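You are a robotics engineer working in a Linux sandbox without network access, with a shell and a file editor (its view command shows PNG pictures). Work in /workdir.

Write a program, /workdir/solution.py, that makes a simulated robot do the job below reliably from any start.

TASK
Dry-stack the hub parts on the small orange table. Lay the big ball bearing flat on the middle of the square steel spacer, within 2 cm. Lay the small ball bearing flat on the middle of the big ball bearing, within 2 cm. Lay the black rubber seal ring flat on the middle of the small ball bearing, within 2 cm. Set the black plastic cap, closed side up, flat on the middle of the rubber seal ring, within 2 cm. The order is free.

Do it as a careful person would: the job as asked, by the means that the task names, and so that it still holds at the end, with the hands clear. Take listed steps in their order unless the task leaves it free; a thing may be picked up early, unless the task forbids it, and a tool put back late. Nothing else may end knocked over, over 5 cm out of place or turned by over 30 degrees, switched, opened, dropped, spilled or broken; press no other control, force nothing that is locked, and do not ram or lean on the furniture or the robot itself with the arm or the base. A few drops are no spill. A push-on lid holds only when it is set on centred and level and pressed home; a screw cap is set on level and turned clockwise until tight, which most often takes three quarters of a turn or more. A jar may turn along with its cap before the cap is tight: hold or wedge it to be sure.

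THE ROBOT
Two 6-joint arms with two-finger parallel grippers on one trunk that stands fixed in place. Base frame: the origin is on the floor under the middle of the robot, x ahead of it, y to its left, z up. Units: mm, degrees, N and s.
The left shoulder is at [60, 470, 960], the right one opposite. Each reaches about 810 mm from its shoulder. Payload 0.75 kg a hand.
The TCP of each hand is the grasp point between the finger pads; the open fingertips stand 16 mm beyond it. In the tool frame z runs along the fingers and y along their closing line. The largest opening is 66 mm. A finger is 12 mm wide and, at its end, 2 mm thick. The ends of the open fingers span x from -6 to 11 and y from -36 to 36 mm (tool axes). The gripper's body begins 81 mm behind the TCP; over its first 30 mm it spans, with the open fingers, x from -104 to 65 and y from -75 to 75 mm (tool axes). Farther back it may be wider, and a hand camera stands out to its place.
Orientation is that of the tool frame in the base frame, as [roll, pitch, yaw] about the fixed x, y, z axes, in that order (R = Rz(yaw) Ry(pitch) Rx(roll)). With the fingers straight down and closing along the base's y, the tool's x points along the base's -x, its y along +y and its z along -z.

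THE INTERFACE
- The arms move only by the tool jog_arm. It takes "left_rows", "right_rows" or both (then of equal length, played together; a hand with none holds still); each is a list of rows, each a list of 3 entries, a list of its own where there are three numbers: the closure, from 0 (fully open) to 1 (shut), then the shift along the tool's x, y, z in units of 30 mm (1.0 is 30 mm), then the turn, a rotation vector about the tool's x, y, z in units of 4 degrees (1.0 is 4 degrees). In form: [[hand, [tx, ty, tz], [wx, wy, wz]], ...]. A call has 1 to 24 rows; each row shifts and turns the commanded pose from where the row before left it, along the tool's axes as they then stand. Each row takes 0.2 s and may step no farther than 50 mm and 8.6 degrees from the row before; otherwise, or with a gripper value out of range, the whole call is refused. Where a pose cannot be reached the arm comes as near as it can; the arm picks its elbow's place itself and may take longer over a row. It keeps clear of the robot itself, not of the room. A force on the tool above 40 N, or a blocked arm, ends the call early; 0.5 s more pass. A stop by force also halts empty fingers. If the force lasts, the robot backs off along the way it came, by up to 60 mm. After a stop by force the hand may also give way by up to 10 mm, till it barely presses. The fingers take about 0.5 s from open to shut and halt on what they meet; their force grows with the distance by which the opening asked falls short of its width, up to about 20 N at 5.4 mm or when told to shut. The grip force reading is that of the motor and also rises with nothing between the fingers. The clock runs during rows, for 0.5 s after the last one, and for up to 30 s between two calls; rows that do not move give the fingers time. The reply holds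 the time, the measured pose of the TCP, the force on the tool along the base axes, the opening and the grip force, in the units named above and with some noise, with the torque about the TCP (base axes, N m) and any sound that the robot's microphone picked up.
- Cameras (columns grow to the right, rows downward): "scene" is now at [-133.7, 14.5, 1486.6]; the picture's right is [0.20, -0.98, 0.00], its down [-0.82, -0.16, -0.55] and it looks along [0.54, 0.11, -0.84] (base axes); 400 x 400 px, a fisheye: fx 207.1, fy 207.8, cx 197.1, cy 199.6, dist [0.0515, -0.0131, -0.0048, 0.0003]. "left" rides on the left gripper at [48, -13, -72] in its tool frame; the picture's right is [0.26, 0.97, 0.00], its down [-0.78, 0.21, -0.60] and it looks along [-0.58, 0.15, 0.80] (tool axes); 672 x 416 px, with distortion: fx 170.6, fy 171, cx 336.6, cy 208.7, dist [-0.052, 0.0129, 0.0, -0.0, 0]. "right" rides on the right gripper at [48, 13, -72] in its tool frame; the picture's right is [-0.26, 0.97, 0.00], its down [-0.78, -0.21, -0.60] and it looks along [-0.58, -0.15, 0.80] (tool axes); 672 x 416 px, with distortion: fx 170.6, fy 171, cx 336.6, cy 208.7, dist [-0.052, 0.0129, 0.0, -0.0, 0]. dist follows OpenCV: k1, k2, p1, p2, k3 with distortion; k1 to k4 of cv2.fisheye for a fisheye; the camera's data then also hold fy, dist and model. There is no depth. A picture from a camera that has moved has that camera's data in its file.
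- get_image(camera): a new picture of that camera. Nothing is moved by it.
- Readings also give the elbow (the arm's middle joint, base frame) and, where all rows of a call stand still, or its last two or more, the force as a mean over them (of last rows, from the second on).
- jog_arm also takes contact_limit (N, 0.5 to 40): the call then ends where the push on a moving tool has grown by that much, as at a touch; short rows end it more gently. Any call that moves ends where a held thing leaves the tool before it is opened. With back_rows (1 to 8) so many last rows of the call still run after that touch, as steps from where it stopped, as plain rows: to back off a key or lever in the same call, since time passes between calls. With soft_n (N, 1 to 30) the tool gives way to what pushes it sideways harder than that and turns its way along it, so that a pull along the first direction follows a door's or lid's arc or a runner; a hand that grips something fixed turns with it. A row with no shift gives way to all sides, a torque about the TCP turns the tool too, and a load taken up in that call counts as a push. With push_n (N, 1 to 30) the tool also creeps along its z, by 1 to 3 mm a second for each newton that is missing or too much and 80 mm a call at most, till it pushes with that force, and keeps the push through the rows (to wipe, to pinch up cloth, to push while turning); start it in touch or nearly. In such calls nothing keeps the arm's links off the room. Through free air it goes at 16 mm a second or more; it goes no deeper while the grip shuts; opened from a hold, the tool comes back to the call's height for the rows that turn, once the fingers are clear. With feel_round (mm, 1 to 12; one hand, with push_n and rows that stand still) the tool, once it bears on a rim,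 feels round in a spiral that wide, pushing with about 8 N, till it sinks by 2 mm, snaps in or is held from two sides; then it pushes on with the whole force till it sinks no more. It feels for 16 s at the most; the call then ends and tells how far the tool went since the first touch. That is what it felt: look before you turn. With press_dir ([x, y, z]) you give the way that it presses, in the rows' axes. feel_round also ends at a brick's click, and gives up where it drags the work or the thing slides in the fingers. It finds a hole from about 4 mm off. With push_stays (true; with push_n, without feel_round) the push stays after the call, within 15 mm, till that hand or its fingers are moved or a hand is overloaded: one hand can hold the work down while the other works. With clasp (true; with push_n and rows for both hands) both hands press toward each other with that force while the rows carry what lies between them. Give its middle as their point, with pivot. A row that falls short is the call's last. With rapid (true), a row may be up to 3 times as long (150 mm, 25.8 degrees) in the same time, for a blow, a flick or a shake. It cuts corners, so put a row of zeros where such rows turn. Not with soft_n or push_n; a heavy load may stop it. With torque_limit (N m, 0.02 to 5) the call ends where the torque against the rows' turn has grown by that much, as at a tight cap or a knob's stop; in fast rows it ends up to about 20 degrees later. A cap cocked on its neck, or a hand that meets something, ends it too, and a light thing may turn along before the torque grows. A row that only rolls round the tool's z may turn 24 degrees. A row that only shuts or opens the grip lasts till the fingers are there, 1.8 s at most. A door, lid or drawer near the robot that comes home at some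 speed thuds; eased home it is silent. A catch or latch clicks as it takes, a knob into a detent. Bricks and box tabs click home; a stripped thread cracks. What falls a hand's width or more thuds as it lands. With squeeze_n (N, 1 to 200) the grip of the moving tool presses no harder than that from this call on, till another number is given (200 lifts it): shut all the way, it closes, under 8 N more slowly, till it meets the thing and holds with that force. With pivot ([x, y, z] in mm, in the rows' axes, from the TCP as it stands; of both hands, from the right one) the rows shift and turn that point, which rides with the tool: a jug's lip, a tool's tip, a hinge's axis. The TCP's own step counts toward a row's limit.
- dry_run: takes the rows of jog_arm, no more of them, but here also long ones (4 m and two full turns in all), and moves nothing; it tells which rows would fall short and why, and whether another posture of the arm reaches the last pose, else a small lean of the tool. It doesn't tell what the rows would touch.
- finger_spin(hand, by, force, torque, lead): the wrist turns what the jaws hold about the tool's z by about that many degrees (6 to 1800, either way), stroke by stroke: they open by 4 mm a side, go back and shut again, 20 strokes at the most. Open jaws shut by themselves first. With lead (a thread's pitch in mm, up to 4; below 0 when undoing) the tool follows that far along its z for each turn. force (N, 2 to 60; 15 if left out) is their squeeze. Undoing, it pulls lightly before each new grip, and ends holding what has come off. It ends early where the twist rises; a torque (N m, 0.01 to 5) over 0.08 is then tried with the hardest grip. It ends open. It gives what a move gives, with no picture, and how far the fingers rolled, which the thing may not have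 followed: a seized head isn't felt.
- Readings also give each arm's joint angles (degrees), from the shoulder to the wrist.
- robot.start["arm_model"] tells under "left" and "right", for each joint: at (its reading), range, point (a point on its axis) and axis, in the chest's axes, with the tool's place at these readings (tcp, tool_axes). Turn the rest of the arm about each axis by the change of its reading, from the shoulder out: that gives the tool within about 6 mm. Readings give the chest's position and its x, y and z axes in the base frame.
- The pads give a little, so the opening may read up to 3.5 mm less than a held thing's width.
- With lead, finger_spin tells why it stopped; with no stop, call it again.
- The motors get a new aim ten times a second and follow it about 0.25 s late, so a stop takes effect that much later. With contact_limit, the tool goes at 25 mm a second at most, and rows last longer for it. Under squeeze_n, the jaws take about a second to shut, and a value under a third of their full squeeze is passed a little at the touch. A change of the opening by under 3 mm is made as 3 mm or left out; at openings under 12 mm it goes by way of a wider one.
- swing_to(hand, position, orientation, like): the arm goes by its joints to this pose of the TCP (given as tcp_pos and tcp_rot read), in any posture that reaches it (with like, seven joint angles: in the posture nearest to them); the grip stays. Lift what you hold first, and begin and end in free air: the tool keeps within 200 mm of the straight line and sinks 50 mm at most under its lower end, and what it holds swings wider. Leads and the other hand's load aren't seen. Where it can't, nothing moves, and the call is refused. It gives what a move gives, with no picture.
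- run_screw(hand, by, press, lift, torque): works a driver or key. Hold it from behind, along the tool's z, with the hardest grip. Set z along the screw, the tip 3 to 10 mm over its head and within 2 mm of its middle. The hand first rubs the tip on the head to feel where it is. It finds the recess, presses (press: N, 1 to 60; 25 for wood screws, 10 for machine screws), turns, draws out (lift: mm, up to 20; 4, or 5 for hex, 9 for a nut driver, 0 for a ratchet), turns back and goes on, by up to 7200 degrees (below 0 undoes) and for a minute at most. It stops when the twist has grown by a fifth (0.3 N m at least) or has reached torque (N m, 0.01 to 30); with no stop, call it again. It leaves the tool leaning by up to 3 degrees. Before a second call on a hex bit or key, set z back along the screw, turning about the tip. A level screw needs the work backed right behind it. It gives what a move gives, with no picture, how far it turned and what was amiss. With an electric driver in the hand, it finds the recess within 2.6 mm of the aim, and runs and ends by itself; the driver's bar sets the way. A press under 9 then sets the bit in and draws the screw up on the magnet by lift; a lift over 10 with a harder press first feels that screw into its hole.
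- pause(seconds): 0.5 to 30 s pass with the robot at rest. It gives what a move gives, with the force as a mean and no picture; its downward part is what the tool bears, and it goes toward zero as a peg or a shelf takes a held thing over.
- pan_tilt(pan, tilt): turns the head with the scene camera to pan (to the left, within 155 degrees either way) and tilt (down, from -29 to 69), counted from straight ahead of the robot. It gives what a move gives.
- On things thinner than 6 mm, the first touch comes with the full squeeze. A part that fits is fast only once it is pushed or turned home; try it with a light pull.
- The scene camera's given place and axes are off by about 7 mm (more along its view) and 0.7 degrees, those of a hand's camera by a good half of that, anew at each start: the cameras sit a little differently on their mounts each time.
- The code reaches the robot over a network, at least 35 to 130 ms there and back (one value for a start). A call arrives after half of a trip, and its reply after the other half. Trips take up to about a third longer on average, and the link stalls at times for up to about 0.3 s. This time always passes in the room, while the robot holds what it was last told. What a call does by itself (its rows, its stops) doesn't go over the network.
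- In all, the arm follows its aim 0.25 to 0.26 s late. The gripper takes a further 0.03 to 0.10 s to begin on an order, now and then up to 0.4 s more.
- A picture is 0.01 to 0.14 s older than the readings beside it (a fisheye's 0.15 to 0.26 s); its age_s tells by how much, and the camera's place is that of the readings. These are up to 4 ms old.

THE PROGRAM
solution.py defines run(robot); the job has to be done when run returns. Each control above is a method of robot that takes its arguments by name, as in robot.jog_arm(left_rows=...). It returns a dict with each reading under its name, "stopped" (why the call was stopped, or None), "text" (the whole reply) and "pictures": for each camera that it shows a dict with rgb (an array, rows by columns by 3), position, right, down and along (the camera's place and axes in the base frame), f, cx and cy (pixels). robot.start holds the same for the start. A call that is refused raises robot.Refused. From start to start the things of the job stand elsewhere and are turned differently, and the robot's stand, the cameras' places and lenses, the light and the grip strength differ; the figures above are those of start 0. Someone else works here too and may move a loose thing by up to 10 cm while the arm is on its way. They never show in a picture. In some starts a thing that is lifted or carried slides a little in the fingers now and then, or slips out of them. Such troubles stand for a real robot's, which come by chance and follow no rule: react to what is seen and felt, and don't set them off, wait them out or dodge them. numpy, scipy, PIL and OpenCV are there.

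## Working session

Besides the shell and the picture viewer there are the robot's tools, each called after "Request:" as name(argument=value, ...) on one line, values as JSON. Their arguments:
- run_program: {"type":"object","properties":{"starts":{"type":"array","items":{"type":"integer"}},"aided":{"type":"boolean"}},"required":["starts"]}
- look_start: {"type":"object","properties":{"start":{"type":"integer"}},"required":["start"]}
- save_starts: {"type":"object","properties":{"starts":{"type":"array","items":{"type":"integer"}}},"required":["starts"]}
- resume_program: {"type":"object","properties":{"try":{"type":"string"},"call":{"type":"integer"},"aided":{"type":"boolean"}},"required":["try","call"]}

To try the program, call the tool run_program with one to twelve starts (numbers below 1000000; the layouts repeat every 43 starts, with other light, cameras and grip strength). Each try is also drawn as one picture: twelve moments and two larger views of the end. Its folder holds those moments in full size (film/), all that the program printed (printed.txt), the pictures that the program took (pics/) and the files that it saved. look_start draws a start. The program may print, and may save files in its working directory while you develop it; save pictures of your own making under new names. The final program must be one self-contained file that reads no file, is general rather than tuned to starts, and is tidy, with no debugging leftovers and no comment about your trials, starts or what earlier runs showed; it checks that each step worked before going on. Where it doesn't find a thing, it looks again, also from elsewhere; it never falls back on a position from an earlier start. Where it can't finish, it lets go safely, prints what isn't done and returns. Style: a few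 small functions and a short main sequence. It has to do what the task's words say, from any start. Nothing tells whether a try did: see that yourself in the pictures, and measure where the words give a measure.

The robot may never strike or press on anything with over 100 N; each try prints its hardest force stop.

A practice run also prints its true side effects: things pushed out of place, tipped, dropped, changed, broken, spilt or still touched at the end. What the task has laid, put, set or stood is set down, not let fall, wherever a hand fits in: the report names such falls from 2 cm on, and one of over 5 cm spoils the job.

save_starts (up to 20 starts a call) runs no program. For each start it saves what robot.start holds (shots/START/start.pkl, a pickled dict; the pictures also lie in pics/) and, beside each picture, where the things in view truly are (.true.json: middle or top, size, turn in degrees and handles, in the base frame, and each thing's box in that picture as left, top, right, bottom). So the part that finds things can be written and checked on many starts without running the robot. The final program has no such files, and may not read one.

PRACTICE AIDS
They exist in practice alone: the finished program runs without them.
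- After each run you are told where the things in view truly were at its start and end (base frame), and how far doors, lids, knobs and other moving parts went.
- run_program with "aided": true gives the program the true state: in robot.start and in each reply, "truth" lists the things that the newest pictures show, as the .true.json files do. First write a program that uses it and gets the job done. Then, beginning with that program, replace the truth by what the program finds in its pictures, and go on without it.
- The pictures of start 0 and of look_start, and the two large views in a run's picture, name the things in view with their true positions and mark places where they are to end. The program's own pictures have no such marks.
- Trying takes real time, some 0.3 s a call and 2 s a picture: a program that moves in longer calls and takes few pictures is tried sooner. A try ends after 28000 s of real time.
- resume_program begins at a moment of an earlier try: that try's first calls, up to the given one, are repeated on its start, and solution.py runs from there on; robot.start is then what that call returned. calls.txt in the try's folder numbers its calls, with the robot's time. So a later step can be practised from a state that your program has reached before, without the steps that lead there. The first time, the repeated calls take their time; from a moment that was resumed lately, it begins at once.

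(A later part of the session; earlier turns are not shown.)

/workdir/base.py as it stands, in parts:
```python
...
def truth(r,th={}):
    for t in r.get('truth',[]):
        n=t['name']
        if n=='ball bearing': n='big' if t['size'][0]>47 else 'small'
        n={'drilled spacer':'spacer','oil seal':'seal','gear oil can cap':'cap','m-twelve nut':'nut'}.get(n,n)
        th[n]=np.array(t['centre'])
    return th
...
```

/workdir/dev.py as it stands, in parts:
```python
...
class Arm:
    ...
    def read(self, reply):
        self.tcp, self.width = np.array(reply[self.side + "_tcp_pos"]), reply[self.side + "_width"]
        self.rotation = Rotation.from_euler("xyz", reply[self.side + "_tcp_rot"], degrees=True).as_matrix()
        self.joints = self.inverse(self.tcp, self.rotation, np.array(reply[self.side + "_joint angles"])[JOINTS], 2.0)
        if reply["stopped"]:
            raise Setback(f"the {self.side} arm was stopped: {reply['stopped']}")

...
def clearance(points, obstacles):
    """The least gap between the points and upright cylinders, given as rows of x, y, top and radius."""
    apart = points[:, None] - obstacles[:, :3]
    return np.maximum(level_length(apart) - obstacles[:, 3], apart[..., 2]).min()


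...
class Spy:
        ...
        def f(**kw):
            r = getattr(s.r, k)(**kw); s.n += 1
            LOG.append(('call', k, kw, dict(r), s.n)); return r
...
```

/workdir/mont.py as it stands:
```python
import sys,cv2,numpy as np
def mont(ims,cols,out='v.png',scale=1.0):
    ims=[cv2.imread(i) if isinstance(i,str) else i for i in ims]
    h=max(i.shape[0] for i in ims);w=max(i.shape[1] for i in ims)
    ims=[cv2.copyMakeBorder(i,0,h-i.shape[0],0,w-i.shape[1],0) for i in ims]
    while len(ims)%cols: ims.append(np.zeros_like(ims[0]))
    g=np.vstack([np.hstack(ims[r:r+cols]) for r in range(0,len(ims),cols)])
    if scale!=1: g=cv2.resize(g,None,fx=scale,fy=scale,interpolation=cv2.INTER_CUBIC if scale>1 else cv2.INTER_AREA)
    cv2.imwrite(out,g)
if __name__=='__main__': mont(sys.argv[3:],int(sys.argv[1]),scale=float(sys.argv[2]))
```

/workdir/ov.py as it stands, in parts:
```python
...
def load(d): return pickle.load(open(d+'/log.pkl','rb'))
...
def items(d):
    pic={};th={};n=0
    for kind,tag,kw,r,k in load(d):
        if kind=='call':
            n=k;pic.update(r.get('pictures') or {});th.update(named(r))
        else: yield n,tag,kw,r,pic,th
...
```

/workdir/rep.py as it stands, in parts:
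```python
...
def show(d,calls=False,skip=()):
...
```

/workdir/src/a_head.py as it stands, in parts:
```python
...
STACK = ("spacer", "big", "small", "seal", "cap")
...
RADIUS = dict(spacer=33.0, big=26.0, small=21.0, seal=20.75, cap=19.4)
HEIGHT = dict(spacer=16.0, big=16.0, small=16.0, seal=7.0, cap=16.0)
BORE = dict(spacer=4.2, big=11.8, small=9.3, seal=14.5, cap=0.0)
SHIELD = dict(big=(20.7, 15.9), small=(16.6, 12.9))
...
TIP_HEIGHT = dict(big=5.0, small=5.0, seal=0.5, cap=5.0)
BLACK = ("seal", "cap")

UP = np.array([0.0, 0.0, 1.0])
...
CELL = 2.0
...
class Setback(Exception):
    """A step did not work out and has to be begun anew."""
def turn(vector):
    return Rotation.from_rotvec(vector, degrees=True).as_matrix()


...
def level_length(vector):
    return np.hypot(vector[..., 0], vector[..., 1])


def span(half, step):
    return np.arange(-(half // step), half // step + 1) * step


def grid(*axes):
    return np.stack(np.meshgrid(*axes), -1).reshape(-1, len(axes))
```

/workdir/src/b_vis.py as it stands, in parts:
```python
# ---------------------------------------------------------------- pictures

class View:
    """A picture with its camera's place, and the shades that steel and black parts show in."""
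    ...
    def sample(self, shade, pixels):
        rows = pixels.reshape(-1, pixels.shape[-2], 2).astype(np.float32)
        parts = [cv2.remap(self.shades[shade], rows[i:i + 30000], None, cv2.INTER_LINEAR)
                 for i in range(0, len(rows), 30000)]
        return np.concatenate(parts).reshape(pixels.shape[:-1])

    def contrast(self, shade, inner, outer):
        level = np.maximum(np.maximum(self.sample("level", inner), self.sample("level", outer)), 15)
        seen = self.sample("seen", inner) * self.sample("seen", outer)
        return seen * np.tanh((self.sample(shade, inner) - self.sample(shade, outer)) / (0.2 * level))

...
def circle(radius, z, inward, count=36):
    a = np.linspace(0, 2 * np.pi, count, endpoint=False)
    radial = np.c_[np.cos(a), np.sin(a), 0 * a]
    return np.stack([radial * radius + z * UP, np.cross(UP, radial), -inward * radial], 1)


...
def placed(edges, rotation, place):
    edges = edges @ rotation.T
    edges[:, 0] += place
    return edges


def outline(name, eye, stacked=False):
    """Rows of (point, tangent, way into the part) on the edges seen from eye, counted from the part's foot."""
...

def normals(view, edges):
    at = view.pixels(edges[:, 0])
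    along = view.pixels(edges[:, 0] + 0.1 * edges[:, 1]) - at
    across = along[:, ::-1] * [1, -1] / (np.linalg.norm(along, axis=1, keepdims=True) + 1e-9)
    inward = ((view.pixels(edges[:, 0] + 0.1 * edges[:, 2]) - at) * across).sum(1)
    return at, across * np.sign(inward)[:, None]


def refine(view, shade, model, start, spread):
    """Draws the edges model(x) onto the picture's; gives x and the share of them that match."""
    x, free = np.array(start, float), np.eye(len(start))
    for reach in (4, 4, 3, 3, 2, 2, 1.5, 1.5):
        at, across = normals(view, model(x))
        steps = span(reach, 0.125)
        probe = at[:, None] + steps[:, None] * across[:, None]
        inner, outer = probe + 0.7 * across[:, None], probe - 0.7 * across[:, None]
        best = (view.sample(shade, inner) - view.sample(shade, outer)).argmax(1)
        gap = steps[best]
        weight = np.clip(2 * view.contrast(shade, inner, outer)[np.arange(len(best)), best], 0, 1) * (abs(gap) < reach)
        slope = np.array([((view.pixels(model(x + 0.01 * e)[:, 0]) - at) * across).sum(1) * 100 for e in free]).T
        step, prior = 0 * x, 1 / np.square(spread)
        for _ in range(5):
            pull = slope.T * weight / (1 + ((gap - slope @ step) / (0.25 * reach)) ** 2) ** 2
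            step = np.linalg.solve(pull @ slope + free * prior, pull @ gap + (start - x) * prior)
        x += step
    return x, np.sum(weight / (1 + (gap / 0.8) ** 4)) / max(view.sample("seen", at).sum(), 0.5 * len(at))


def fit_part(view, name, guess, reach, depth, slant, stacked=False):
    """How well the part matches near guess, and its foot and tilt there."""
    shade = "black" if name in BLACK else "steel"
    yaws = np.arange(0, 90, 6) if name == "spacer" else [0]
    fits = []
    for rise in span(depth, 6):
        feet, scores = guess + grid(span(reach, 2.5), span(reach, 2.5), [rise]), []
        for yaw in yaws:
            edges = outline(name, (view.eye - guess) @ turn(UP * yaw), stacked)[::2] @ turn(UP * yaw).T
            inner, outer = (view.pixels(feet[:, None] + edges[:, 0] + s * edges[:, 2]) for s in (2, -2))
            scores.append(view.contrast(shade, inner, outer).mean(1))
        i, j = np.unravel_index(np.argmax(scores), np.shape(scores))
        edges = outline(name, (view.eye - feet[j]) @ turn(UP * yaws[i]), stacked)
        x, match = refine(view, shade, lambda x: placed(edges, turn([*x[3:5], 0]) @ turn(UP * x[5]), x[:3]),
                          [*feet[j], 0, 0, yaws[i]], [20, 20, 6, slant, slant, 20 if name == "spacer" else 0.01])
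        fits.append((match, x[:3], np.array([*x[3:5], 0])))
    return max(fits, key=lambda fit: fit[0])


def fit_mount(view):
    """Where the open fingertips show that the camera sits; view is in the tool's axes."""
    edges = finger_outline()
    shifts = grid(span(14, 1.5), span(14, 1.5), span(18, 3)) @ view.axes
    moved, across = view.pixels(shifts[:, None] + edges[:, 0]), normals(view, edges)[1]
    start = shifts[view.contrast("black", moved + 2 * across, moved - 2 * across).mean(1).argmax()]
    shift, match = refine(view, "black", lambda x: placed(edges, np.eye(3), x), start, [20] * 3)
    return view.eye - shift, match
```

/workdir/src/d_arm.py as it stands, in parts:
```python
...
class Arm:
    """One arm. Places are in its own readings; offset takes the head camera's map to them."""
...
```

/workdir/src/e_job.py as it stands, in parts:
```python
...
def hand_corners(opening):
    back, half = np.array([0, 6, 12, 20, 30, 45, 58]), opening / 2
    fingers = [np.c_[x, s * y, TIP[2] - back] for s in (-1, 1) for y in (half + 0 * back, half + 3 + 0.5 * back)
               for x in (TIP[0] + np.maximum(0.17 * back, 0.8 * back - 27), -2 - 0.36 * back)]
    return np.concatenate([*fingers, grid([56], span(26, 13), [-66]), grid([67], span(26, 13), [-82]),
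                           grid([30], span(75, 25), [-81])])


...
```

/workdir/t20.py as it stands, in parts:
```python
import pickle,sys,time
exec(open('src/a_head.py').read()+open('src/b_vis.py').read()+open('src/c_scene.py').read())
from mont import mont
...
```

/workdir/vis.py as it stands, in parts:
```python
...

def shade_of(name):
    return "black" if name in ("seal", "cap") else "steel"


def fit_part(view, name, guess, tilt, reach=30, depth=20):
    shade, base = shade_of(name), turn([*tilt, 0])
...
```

View /workdir/v.png

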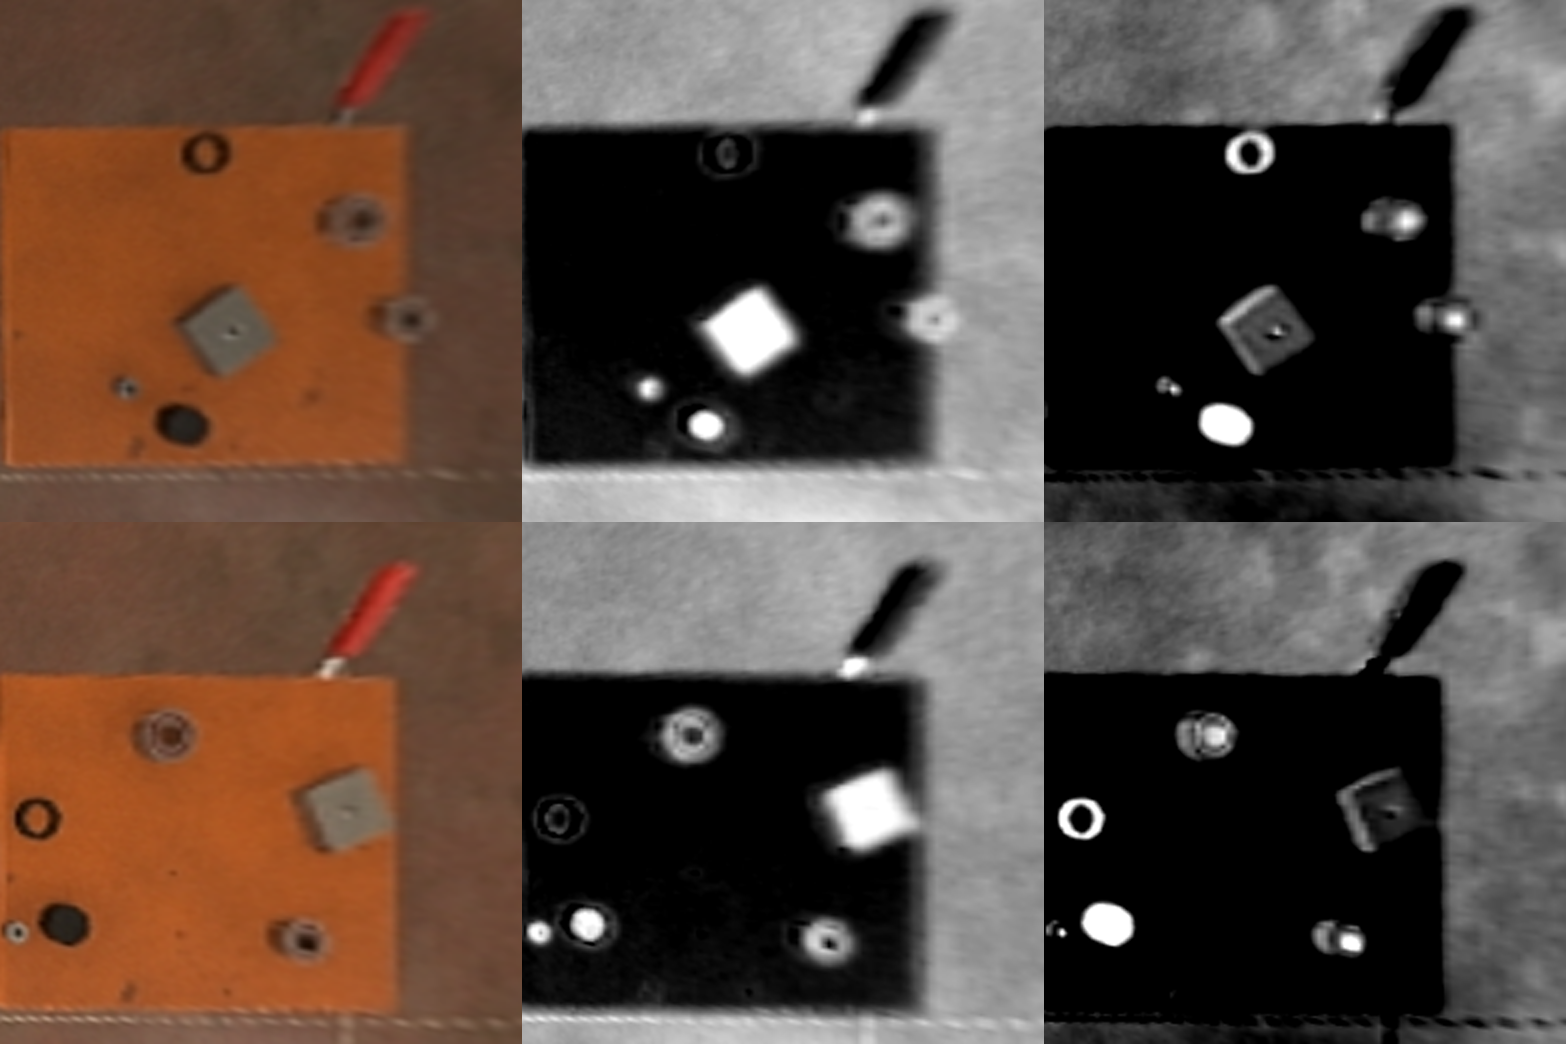

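```bash
cd /workdir && mkdir -p old && cp -r src old/src_a && cp dev.py old/dev_a.py && cat > src/c_scene.py <<'E'
# ---------------------------------------------------------------- the map of the table

def disc(diameter):
    return cv2.getStructuringElement(cv2.MORPH_ELLIPSE, (int(diameter / CELL) | 1,) * 2)


def table_inset(rgb):
    """How far each cell lies inside the rectangle of the largest orange patch."""
    red, green, blue = cv2.split(cv2.GaussianBlur(rgb, (0, 0), 2) + 1)
    orange = (red - blue) / (red + blue) * (green > 0.36 * red) * (green < 0.7 * red) * (red > 20)
    mask = cv2.morphologyEx((orange > 0.78 * np.percentile(orange, 95)).astype(np.uint8), cv2.MORPH_OPEN, disc(8))
    patches = cv2.findContours(mask, cv2.RETR_EXTERNAL, cv2.CHAIN_APPROX_SIMPLE)[0]
    if patches:
        mask = cv2.fillPoly(0 * mask, [max(patches, key=cv2.contourArea)], 1)
        mask = cv2.morphologyEx(cv2.morphologyEx(mask, cv2.MORPH_CLOSE, disc(90)), cv2.MORPH_OPEN, disc(110))
    if not mask.any():
        raise Setback("the table is not in sight")
    corners = cv2.boxPoints(cv2.minAreaRect(cv2.findNonZero(mask))).round().astype(np.int32)
    return cv2.distanceTransform(cv2.fillConvexPoly(0 * mask, corners, 1), cv2.DIST_L2, 5) * CELL


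class TopView:
    """A picture redrawn as seen from above a table top at the given height."""

    def __init__(self, view, height, inset=None):
        side = span(400, CELL)
        self.eye, self.places = view.eye, grid(side + 500, side, [height]).reshape(len(side), len(side), 3)
        pixels = view.pixels(self.places).astype(np.float32)
        rgb = cv2.remap(view.data["rgb"].astype(np.float32), pixels, None, cv2.INTER_LINEAR)
        self.inset = table_inset(rgb) if inset is None else inset
        self.free = (self.inset > 4) & (view.sample("seen", pixels) > 0.9)
        self.middle = self.places[self.inset > 4].mean(0)
        red, _, blue = cv2.split(rgb + 3)
        plain = np.median((blue / red)[self.free])
        self.black = np.clip((0.8 - red / np.median(red[self.free])) / 0.4, 0, 1)
        self.grey = np.clip((blue / red - plain) / (0.75 - plain), 0, 1)

    def radii(self, cells, name, foot, yaw):
        """How far from a part's axis the sight lines to cells pass, at five levels from its foot to its top."""
        shares = (foot[2] + np.linspace(0, HEIGHT[name], 5) - self.eye[2]) / (self.middle[2] - self.eye[2])
        levels = np.array([self.eye + (cells - self.eye) * share - foot for share in shares]) @ turn(UP * yaw)
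        return abs(levels[..., :2]).max(-1) if name == "spacer" else level_length(levels)

    def behind(self, name, foot, yaw=0, margin=4):
        return self.radii(self.places, name, foot, yaw).min(0) < RADIUS[name] + margin

    def likeness(self, name, yaw, free):
        """For each cell: how much a part with its foot there stands out from the table around it."""
        def mean(stencil, least):
            stencil, weight = stencil.astype(np.float32) / max(stencil.sum(), 1), free.astype(np.float32)
            shade = self.black if name in BLACK else self.grey
            return cv2.filter2D(shade * weight, -1, stencil) / np.maximum(cv2.filter2D(weight, -1, stencil), least)

        side, r = span(80, CELL), RADIUS[name]
        radii = self.radii(self.middle + grid(side, side, [0]).reshape(len(side), len(side), 3), name, self.middle, yaw)
        body, bore = radii.min(0), radii.max(0) < BORE[name]
        if name in BLACK:
            score = mean((body < r) & ~bore, 0.6) - 0.7 * mean(bore, 0.3)
        else:
            score = mean((radii[-1] < r) & (radii[-1] > BORE[name]), 0.4)
        return (score - mean((body > r + 1) & (body < r + 9), 0.3)) * (self.inset > 8)

    def find(self, names):
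        """Foot and yaw of those parts that show. Each takes up its cells; the bearings are tried in both orders."""
        found = {}
        for group in (["spacer"], ["cap"], ["big", "small"], ["seal"]):
            tries = []
            for order in itertools.permutations([name for name in group if name in names]):
                free, fits, total = self.free.copy(), {}, 0
                for name in order:
                    yaws = np.arange(0, 90, 7.5) if name == "spacer" else [0]
                    scores = np.array([self.likeness(name, yaw, free) for yaw in yaws])
                    i, row, column = np.unravel_index(scores.argmax(), scores.shape)
                    note('score', name=name, order=order, score=float(scores.max()), foot=self.places[row, column])
                    if scores.max() > LEAST_LIKENESS[name]:
                        fits[name], total = (self.places[row, column].copy(), yaws[i]), total + scores.max()
                        free &= ~self.behind(name, *fits[name])
                tries.append((total, fits, free))
            _, fits, self.free = max(tries, key=lambda entry: entry[0])
            found.update(fits)
        return found

    def clutter(self):
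        """Upright cylinders over whatever else lies on the table."""
        other = (self.free & (self.inset > 10) & (self.grey > 0.5)).astype(np.uint8)
        patches = cv2.findContours(cv2.morphologyEx(other, cv2.MORPH_OPEN, disc(8)), cv2.RETR_LIST, cv2.CHAIN_APPROX_NONE)[0]
        circles = [cv2.minEnclosingCircle(patch) for patch in patches]
        lean_back = (self.middle - self.eye) / (self.middle - self.eye)[2] * CLUTTER_HEIGHT
        return [[*(self.places[round(row), round(column)] + lean_back), radius * CELL + 2] for (column, row), radius in circles]


def table_height(view, height):
    """The height at which the parts have the sizes that they show."""
    heights = []
    for name, (foot, yaw) in TopView(view, height).find(STACK).items():
        ray = (foot - view.eye) / (foot - view.eye)[2]
        edges = outline(name, (view.eye - foot) @ turn(UP * yaw))[:36 if name in SHIELD else None]
        x, _ = refine(view, name, lambda x: placed(edges, turn(UP * yaw), foot + [*x[:2], 0] + ray * x[2]), [0] * 3, [10, 10, 200])
        heights.append(height + x[2])
    if len(heights) < 3:
        raise Setback("too few of the parts are in sight")
    return np.median(heights)


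class Scene:
    """Where the parts' feet are in the head camera's frame, and how many of the parts are stacked."""

    def __init__(self, robot, arms):
        self.robot, self.arms, self.vantages = robot, arms, itertools.cycle([(0, 40), (8, 46), (-8, 46)])
        self.feet, self.yaw, self.built, self.height, self.top = {}, 0, 1, None, None
        self.clutter, self.failures = [], []

    def seat(self, name):
        """Where this part's foot belongs."""
        base = STACK[STACK.index(name) - 1]
        return (self.feet[base] if base in STACK[:self.built] else self.seat(base)) + UP * HEIGHT[base]

    def lies_on_table(self, name):
        return name not in self.feet or self.feet[name][2] < self.height + 4

    def views(self):
        """The table as the head sees it from two sides, and then as each hand does."""
        for pan, tilt in itertools.islice(self.vantages, 2):
            self.robot.pan_tilt(pan=pan, tilt=tilt)
            view = View(self.robot.get_image(camera="scene")["pictures"]["scene"])
            self.height = self.height or table_height(view, self.arms[0].shoulder[2])
            self.top = TopView(view, self.height)
            yield self.top
        for arm in self.arms:
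            yield TopView(arm.overlook(self.top.middle), self.height, self.top.inset)

    def enter(self, top):
        """Enters what this view shows. A part that it does not show keeps its place."""
        if self.built == 1 or "spacer" not in self.feet:
            for foot, self.yaw in top.find(["spacer"]).values():
                self.feet["spacer"] = foot
        if "spacer" not in self.feet:
            return
        for name in STACK[:self.built + 1]:
            if name in STACK[:self.built] or name not in self.feet or not self.lies_on_table(name):
                top.free &= ~top.behind(name, self.feet.get(name, self.seat(name)), self.yaw, 6)
        loose = [name for name in STACK[self.built:] if self.lies_on_table(name)]
        self.feet.update({name: foot for name, (foot, _) in top.find(loose).items()})
        if top is self.top:
            self.clutter = top.clutter()

    def survey(self):
        for top in self.views():
            self.enter(top)
            note('map', feet=dict(self.feet), yaw=self.yaw, height=self.height, clutter=self.clutter, built=self.built)
            if "spacer" in self.feet and STACK[self.built] in self.feet:
                return
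        if "spacer" not in self.feet:
            raise Setback("the spacer is not in sight")

    def obstacles(self, moved, feet=None):
        """Upright cylinders (x, y, top, radius) around all but the moved part, with a margin on the stack."""
        rows = list(self.clutter)
        for name, foot in (feet or self.feet).items():
            margin = 3 * (foot[2] > self.height + 4)
            if name != moved:
                rows.append([*(foot + UP * (HEIGHT[name] + margin)), RADIUS[name] + margin])
        corners = grid([-23, 23], [-23, 23], [HEIGHT["spacer"]]) @ turn(UP * self.yaw).T
        return np.array(rows + [[*(self.feet["spacer"] + corner), 14] for corner in corners])

    def free_spots(self, name):
        spots = self.top.places[::18, ::18][self.top.inset[::18, ::18] > RADIUS[name] + 25]
        return [spot for spot in spots if clearance(spot[None], self.obstacles(None)) > RADIUS[name] + 25]


E
python3 - <<'E'
import re
p='/workdir/src/b_vis.py';s=open(p).read()
s=s.replace('''def refine(view, shade, model, start, spread):
    """Draws the edges model(x) onto the picture's; gives x and the share of them that match."""
    x, free = np.array(start, float), np.eye(len(start))
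''','''def refine(view, name, model, start, spread):
    """Draws the edges model(x) onto the picture's; gives x and the share of them that match."""
    x, free, shade = np.array(start, float), np.eye(len(start)), shade_of(name)
''')
s=s.replace('''def normals(view, edges):''','''def shade_of(name):
    return "steel" if name in ("spacer", *SHIELD) else "black"


def normals(view, edges):''')
s=s.replace('''    shade = "black" if name in BLACK else "steel"
    yaws = np.arange(0, 90, 6) if name == "spacer" else [0]
    fits = []
''','''    yaws, fits = np.arange(0, 90, 6) if name == "spacer" else [0], []
''')
s=s.replace("view.contrast(shade, inner, outer).mean(1))\n        i, j","view.contrast(shade_of(name), inner, outer).mean(1))\n        i, j")
s=s.replace("x, match = refine(view, shade, lambda","x, match = refine(view, name, lambda")
s=s.replace('refine(view, "black", lambda','refine(view, "finger", lambda')
open(p,'w').write(s)
p='/workdir/src/a_head.py';s=open(p).read()
s=s.replace('BLACK = ("seal", "cap")\n','LEAST_LIKENESS = dict(spacer=0.45, big=0.3, small=0.3, seal=0.3, cap=0.62)\nBLACK = ("seal", "cap")\nCLUTTER_HEIGHT = 11.0\n')
open(p,'w').write(s)
E
cat > t17.py <<'E'
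import pickle,sys,time
N=[]
def note(tag,**kw): N.append(kw)
exec(open('src/a_head.py').read()+open('src/b_vis.py').read()+open('src/c_scene.py').read())
np.set_printoptions(precision=0,suppress=True,linewidth=200)
S=pickle.load(open('set.pkl','rb'));Z=[];H=[];F=[]
for n,p,th in S:
    if '.' in n and not n.endswith('.0'): continue
    v=View(p)
    try: h=table_height(v,960.)
    except Setback as e: print(n,e);continue
    H.append(h);N.clear();T=TopView(v,h);free=T.free.copy();f=T.find(STACK)
    E={k:f[k][0][:2]-th[k]['centre'][:2] for k in STACK if k in th and k in f};m=np.median(list(E.values()),0)
    bad=[k for k in E if np.linalg.norm(E[k]-m)>14]+[k for k in STACK if k not in f]
    sc={k:max([x['score'] for x in N if x['name']==k and k in f and np.linalg.norm(x['foot']-f[k][0])<5],default=np.nan) for k in STACK}
    cl=T.clutter()
    # best false scores: the true part's cells masked, with only the earlier groups masked too
    fs=[]
    if not bad:
        order=['spacer','cap','big','small','seal']
        for k in STACK:
            fr=free.copy()
            for j in order[:order.index(k)+1]+(['small'] if k=='big' else []): fr&=~T.behind(j,*f[j])
            fs.append(max(T.likeness(k,y,fr).max() for y in ((0,30,60) if k=='spacer' else (0,))))
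        t={ (a,b):T.likeness(a,0,free)[np.linalg.norm((T.places-f[b][0]),axis=-1)<12].max() for a in('big','small') for b in('big','small')}
        mar=t['big','big']+t['small','small']-t['big','small']-t['small','big']
        if n[0]!='s': F.append(fs)
        Z.append([*sc.values(),mar])
    nut=np.array(th['nut']['centre'][:2]) if 'nut' in th else 0
    if n[0]!='s' or len(sys.argv)>1: print(n,f'h{h:.0f}',m,f'rel{max(np.linalg.norm(E[k]-m) for k in E):.0f}',bad,'clutter',[(np.round(np.array(c[:2])-m-nut).tolist(),round(c[3])) for c in cl][:3])
np.set_printoptions(precision=2);print(np.nanpercentile(Z,[0,5,50],0),len(Z));print('false',np.percentile(F,[50,100],0));print(np.percentile(H,[0,5,50,95,100]))
E
python3 t17.py
```

```text
006_start0 h993 [-13.  -3.] rel4 [] clutter [([599.0, 50.0], 14), ([243.0, -4.0], 50), ([357.0, -120.0], 104)]
006_start13 h999 [-19. -15.] rel5 [] clutter [([-2.0, -2.0], 13)]
006_start15 h991 [-14.   9.] rel2 [] clutter []
006_start18 h1005 [-14.  -4.] rel4 [] clutter [([663.0, -90.0], 6)]
006_start2 h993 [-7.  3.] rel4 [] clutter [([613.0, -140.0], 18)]
006_start7 h986 [-20.   4.] rel5 [] clutter []
007_0.0 h993 [-13.  -3.] rel4 [] clutter [([-1.0, -0.0], 13), ([-357.0, -54.0], 51), ([-243.0, -170.0], 106)]
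007_2.0 h989 [-3.  1.] rel6 [] clutter [([0.0, -0.0], 18)]
008_11.0 h1006 [-21.  -1.] rel8 [] clutter [([-9.0, -1.0], 13)]
008_13.0 h985 [ -5. -14.] rel3 [] clutter [([-4.0, 1.0], 12)]
008_15.0 h991 [-13.   9.] rel2 [] clutter []
008_18.0 h1006 [-14.  -5.] rel4 [] clutter []
008_21.0 h1011 [-28.  15.] rel5 [] clutter [([-9.0, 7.0], 10)]
008_3.0 h1003 [-20.   9.] rel4 [] clutter []
008_31.0 h981 [-8. 11.] rel7 [] clutter [([-3.0, -0.0], 13)]
008_33.0 h999 [-10.  -1.] rel3 [] clutter [([-0.0, 2.0], 14), ([-364.0, -58.0], 49), ([-246.0, -174.0], 108)]
008_36.0 h1006 [-2.  5.] rel2 [] clutter []
008_42.0 h1004 [-14.  13.] rel3 [] clutter [([712.0, -132.0], 17)]
008_5.0 h995 [-6.  9.] rel4 [] clutter [([-2.0, 4.0], 15)]
008_7.0 h983 [-16.   5.] rel3 [] clutter []
[[0.69 0.46 0.44 0.37 0.74 0.12]
 [0.74 0.47 0.45 0.4  0.76 0.14]
 [0.84 0.61 0.64 0.49 0.82 0.21]] 33
false [[0.37 0.22 0.27 0.07 0.48]
 [0.58 0.37 0.39 0.14 0.56]]
[ 955.91  979.55  998.22 1013.81 1024.64]
```

```bash
cd /workdir && cat > t20.py <<'E'
import pickle,sys,time
def note(*a,**k): pass
exec(open('src/a_head.py').read()+open('src/b_vis.py').read()+open('src/c_scene.py').read())
from mont import mont
np.set_printoptions(precision=2,suppress=True,linewidth=200)
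S=pickle.load(open('set.pkl','rb'));ims=[]
for n,p,th in S:
    if n not in sys.argv[1:]: continue
    v=View(p);T=TopView(v,990.);f=T.find(STACK);print(n,th.get('nut',{}).get('centre'),th['table']['centre'])
    im=cv2.remap(p['rgb'][...,::-1].copy(),v.pixels(T.places).astype(np.float32),None,cv2.INTER_CUBIC)
    im[(T.inset>0)&(T.inset<3)]=255
    g=cv2.cvtColor((T.grey*255).astype('uint8'),8);g[~T.free]//=np.array([1,3,3],'uint8')
    c=lambda a:a[60:-60,50:-60]
    ims+=[c(im),c(g)]
mont(ims,4,scale=1.2)
E
python3 t20.py 007_0.0 008_15.0 008_3.0 008_7.0 008_36.0 008_18.0
```

```text
Traceback (most recent call last):
  File "/workdir/t20.py", line 9, in <module>
    v=View(p);T=TopView(v,990.);f=T.find(STACK);print(n,th.get('nut',{}).get('centre'),th['table']['centre'])
                                                                                       ~~^^^^^^^^^
KeyError: 'table'
```

View /workdir/v.png

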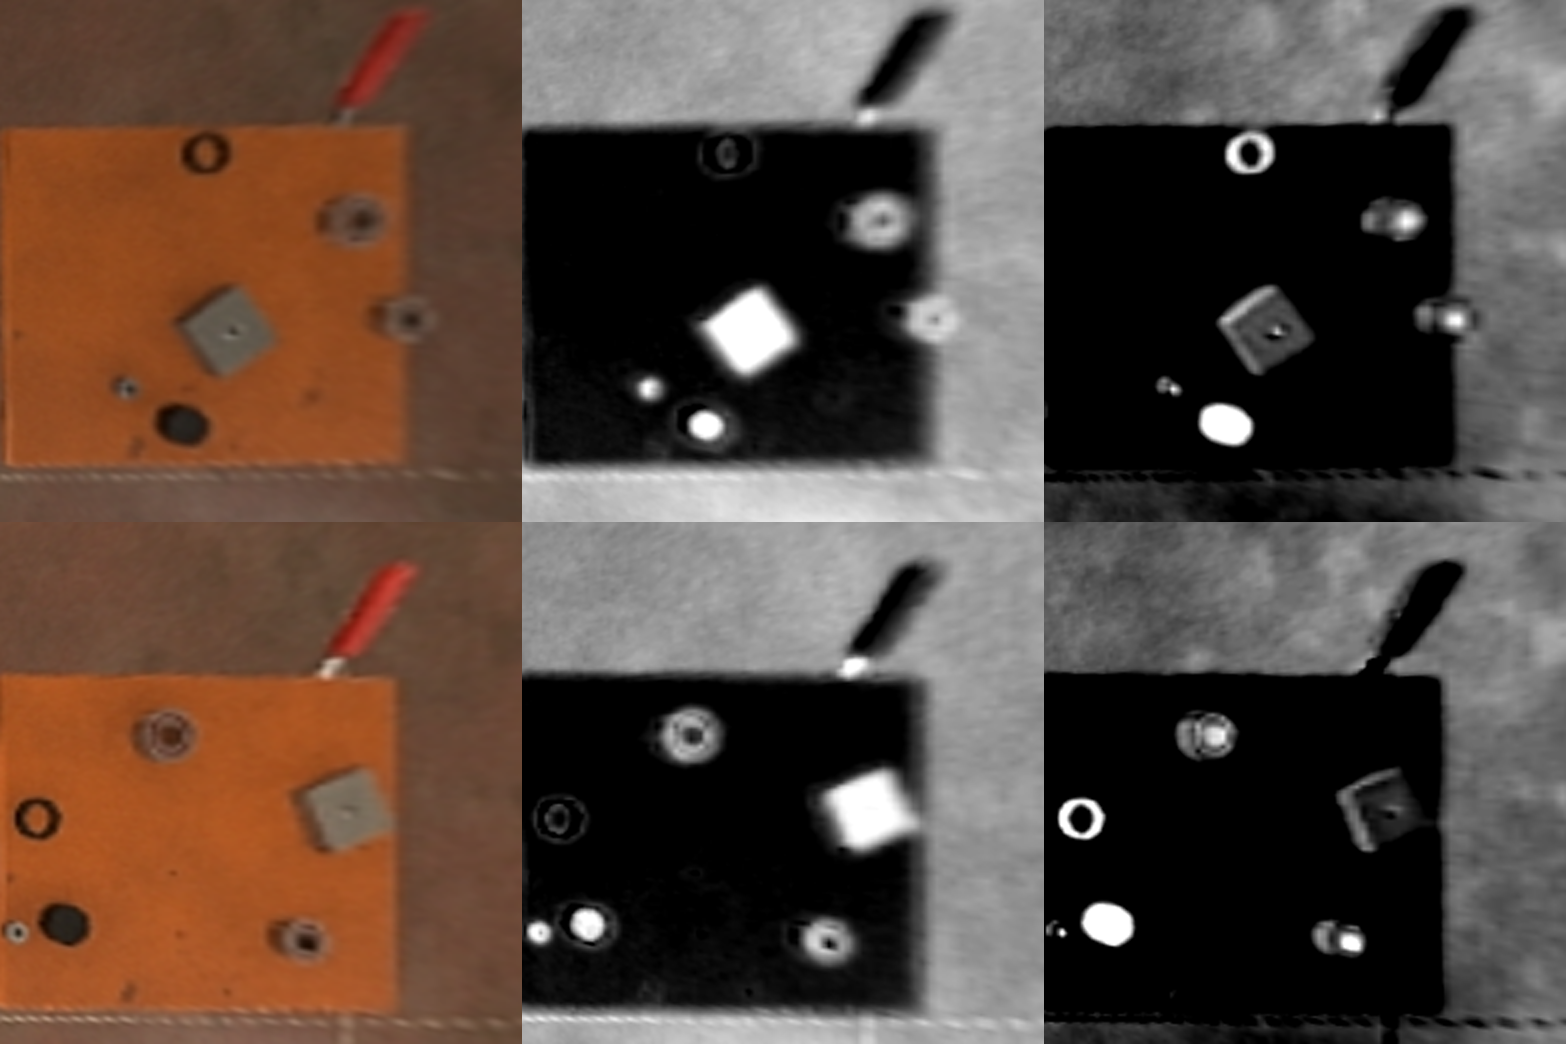

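```bash
cd /workdir && sed -i "s/,th\['table'\]\['centre'\])/)/" t20.py && python3 t20.py 007_0.0 008_15.0 008_3.0 008_7.0 008_36.0 008_18.0
```

```text
007_0.0 [602.0, 50.0, 990.0]
008_15.0 None
008_18.0 [667.0, -90.0, 990.0]
008_3.0 [678.0, -90.0, 990.0]
008_36.0 None
008_7.0 [683.0, -90.0, 990.0]
```

View /workdir/v.png

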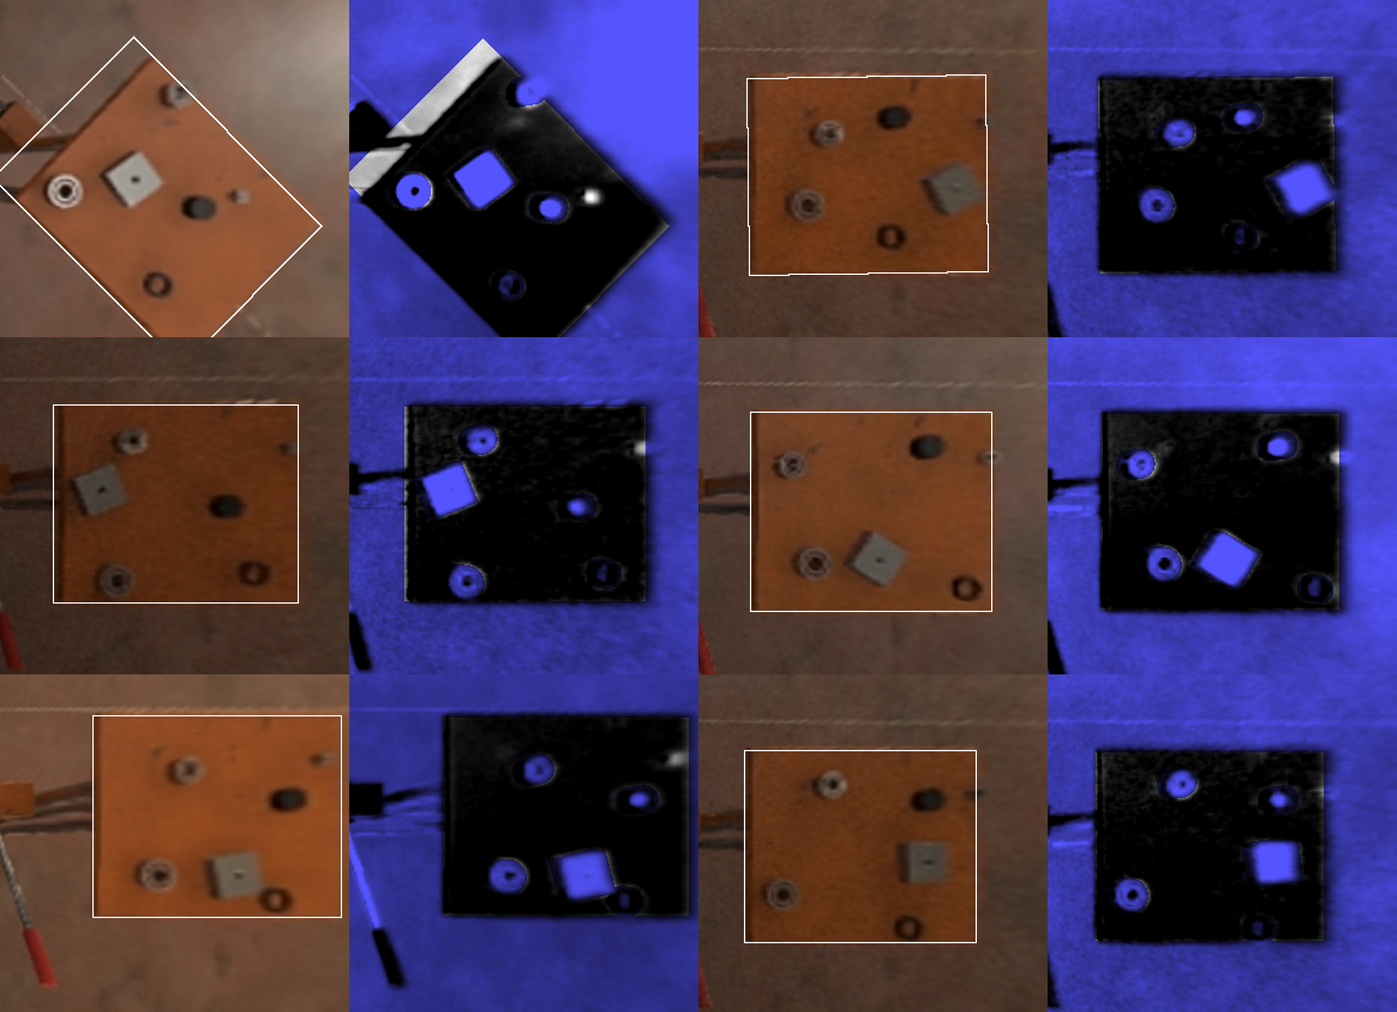

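```bash
cd /workdir && python3 - <<'E'
p='/workdir/src/c_scene.py';s=open(p).read()
s=s.replace("astype(np.uint8), cv2.MORPH_OPEN, disc(8))\n    patches","astype(np.uint8), cv2.MORPH_OPEN, disc(30))\n    patches")
s=s.replace('''        other = (self.free & (self.inset > 10) & (self.grey > 0.5)).astype(np.uint8)
        patches = cv2.findContours(cv2.morphologyEx(other, cv2.MORPH_OPEN, disc(8)), cv2.RETR_LIST, cv2.CHAIN_APPROX_NONE)[0]
''','''        shade = cv2.morphologyEx(np.maximum(self.grey, 0.6 * self.black) * self.free, cv2.MORPH_TOPHAT, disc(50))
        other = cv2.morphologyEx((shade > 0.3).astype(np.uint8), cv2.MORPH_OPEN, disc(12))
        patches = cv2.findContours(other, cv2.RETR_LIST, cv2.CHAIN_APPROX_NONE)[0]
''')
s=s.replace("radius * CELL + 2]","radius * CELL]")
open(p,'w').write(s)
p='/workdir/t17.py';s=open(p).read()
s=s.replace("nut=np.array(th['nut']['centre'][:2]) if 'nut' in th else 0","import lay;t0=lay.truth(int(n.split('_')[-1].split('.')[0].replace('start','').replace('s','')));nut=np.array(t0['nut']['centre'][:2]) if 'nut' in t0 else 0;sz=np.array(sorted(cv2.minAreaRect(cv2.findNonZero((T.inset>0).astype('uint8')))[1]))*2*(v.eye[2]-985)/(v.eye[2]-h)")
s=s.replace("f'h{h:.0f}',m,","f'h{h:.0f}',sz,m,")
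open(p,'w').write(s)
E
python3 t17.py
```

```text
006_start0 h993 [336. 411.] [-13.  -3.] rel4 [] clutter [([-1.0, -0.0], 14)]
006_start13 h999 [330. 398.] [-19. -15.] rel7 [] clutter [([0.0, -2.0], 14)]
006_start15 h991 [328. 399.] [-14.   9.] rel2 [] clutter []
006_start18 h1005 [337. 410.] [-14.  -4.] rel4 [] clutter [([-2.0, 2.0], 12)]
006_start2 h993 [337. 412.] [-7.  3.] rel4 [] clutter [([0.0, -0.0], 18)]
006_start7 h986 [323. 389.] [-20.   4.] rel5 [] clutter []
007_0.0 h993 [339. 409.] [-13.  -3.] rel4 [] clutter [([-1.0, -1.0], 14)]
007_2.0 h989 [341. 415.] [-3.  1.] rel6 [] clutter [([2.0, -0.0], 19)]
008_11.0 h1006 [330. 402.] [-21.  -1.] rel8 [] clutter [([-7.0, -1.0], 16)]
008_13.0 h985 [330. 398.] [ -5. -14.] rel4 [] clutter [([-4.0, 1.0], 13)]
008_15.0 h991 [328. 399.] [-13.   9.] rel2 [] clutter []
008_18.0 h1006 [333. 404.] [-14.  -5.] rel4 [] clutter [([-4.0, 3.0], 11)]
008_21.0 h1011 [338. 406.] [-28.  15.] rel5 [] clutter [([-9.0, 7.0], 13)]
008_3.0 h1003 [335. 406.] [-20.   9.] rel4 [] clutter [([-13.0, 1.0], 8)]
008_31.0 h981 [332. 405.] [-8. 11.] rel7 [] clutter [([-3.0, -0.0], 13)]
008_33.0 h999 [343. 408.] [-10.  -2.] rel2 [] clutter [([-3.0, 3.0], 17)]
008_36.0 h1006 [339. 418.] [-2.  5.] rel2 [] clutter [([712.0, -140.0], 15)]
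008_42.0 h1004 [342. 419.] [-14.  13.] rel3 [] clutter [([712.0, -134.0], 21)]
008_5.0 h995 [332. 401.] [-6.  9.] rel4 [] clutter [([-2.0, 4.0], 17)]
008_7.0 h983 [325. 387.] [-16.   5.] rel3 [] clutter []
[[0.69 0.46 0.39 0.37 0.67 0.12]
 [0.74 0.47 0.43 0.39 0.75 0.14]
 [0.84 0.62 0.64 0.49 0.81 0.21]] 34
false [[0.37 0.19 0.25 0.07 0.49]
 [0.58 0.33 0.4  0.14 0.56]]
[ 953.79  979.87  998.22 1011.67 1024.64]
```

```bash
cd /workdir && python3 - <<'E'
import pickle
def note(*a,**k): pass
exec(open('src/a_head.py').read()+open('src/b_vis.py').read()+open('src/c_scene.py').read()+open('src/d_arm.py').read()+open('src/e_job.py').read())
from mont import mont
class R: pass
ims=[]
for i in (0,3):
    r=R();r.start=pickle.load(open(f'shots/{i}/start.pkl','rb'));a=Arm(r,'left');p=r.start['pictures']['left']
    m,_=fit_mount(View(p,a.mount,a.lens));v=View(p,m,a.lens);im=p['rgb'][...,::-1].copy()
    for q in v.pixels(hand_corners(66)[:56]): cv2.circle(im,tuple(q.round().astype(int)),2,(0,255,0),-1)
    ims.append(im)
mont(ims,2)
# spacer with a stack on it
np.set_printoptions(precision=0,suppress=True)
S=pickle.load(open('set.pkl','rb'));o=''
for n,p,th in S:
    if '.' not in n: continue
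    T=TopView(View(p),990.);sc=np.array([T.likeness('spacer',y,T.free) for y in range(0,90,15)]);i,r,c=np.unravel_index(sc.argmax(),sc.shape);f=T.places[r,c,:2]-th['spacer']['centre'][:2]
    k=sum(np.linalg.norm(np.array(th[x]['centre'][:2])-th['spacer']['centre'][:2])<15 for x in STACK[1:] if x in th)
    if n.endswith('.0'): f0=f;o+='\n'+n
    o+=f' {k}:{f-f0}{sc.max():.2f}'
print(o)
E
```

```text
007_0.0 0:[0. 0.]0.85 1:[2. 2.]0.81 2:[6. 2.]0.71 3:[2. 2.]0.69 4:[0. 2.]0.55
007_2.0 0:[0. 0.]0.80 1:[4. 0.]0.72 2:[4. 0.]0.61 3:[2. 0.]0.54 4:[-10.   2.]0.57
008_11.0 0:[0. 0.]0.85 1:[0. 0.]0.81 2:[0. 0.]0.74 3:[0. 0.]0.75 4:[-2.  0.]0.75
008_13.0 0:[0. 0.]0.81
008_15.0 0:[0. 0.]0.77 1:[ 4. -2.]0.64 1:[ 4. -2.]0.66 1:[ 4. -2.]0.65 2:[ 4. -2.]0.60 3:[2. 0.]0.56 3:[2. 0.]0.56 4:[-2.  0.]0.56
008_18.0 0:[0. 0.]0.82 1:[ 2. -2.]0.69 2:[ 2. -2.]0.68 3:[ 6. -4.]0.66 4:[-4.  0.]0.61
008_21.0 0:[0. 0.]0.83 1:[4. 0.]0.68 2:[0. 0.]0.58 2:[-2.  0.]0.59
008_3.0 0:[0. 0.]0.86 1:[2. 0.]0.75 2:[ 0. -2.]0.64 3:[-4. -2.]0.58 4:[-6. -4.]0.62 4:[-2. -2.]0.67 4:[-2. -2.]0.67
008_31.0 0:[0. 0.]0.77 1:[-2.  0.]0.64 2:[-2. -2.]0.59 3:[-6.  0.]0.53 4:[-8.  2.]0.53
008_33.0 0:[0. 0.]0.88 1:[4. 0.]0.79 2:[2. 0.]0.62 3:[0. 0.]0.54 4:[-6.  2.]0.56
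008_36.0 0:[0. 0.]0.68 1:[0. 0.]0.51 2:[0. 0.]0.41 2:[0. 0.]0.42 3:[-12.   2.]0.43 4:[-8.  2.]0.46
008_42.0 0:[0. 0.]0.77 1:[0. 0.]0.66 2:[-4. -2.]0.54 2:[-4. -2.]0.55 3:[-6. -2.]0.53
008_5.0 0:[0. 0.]0.83 1:[6. 0.]0.72 2:[-2.  0.]0.60 3:[-8. -2.]0.58 4:[-6. -2.]0.61
008_7.0 0:[0. 0.]0.76 1:[ 4. -2.]0.65 2:[ 2. -2.]0.58 2:[ 4. -2.]0.57 3:[-4. -2.]0.56
```

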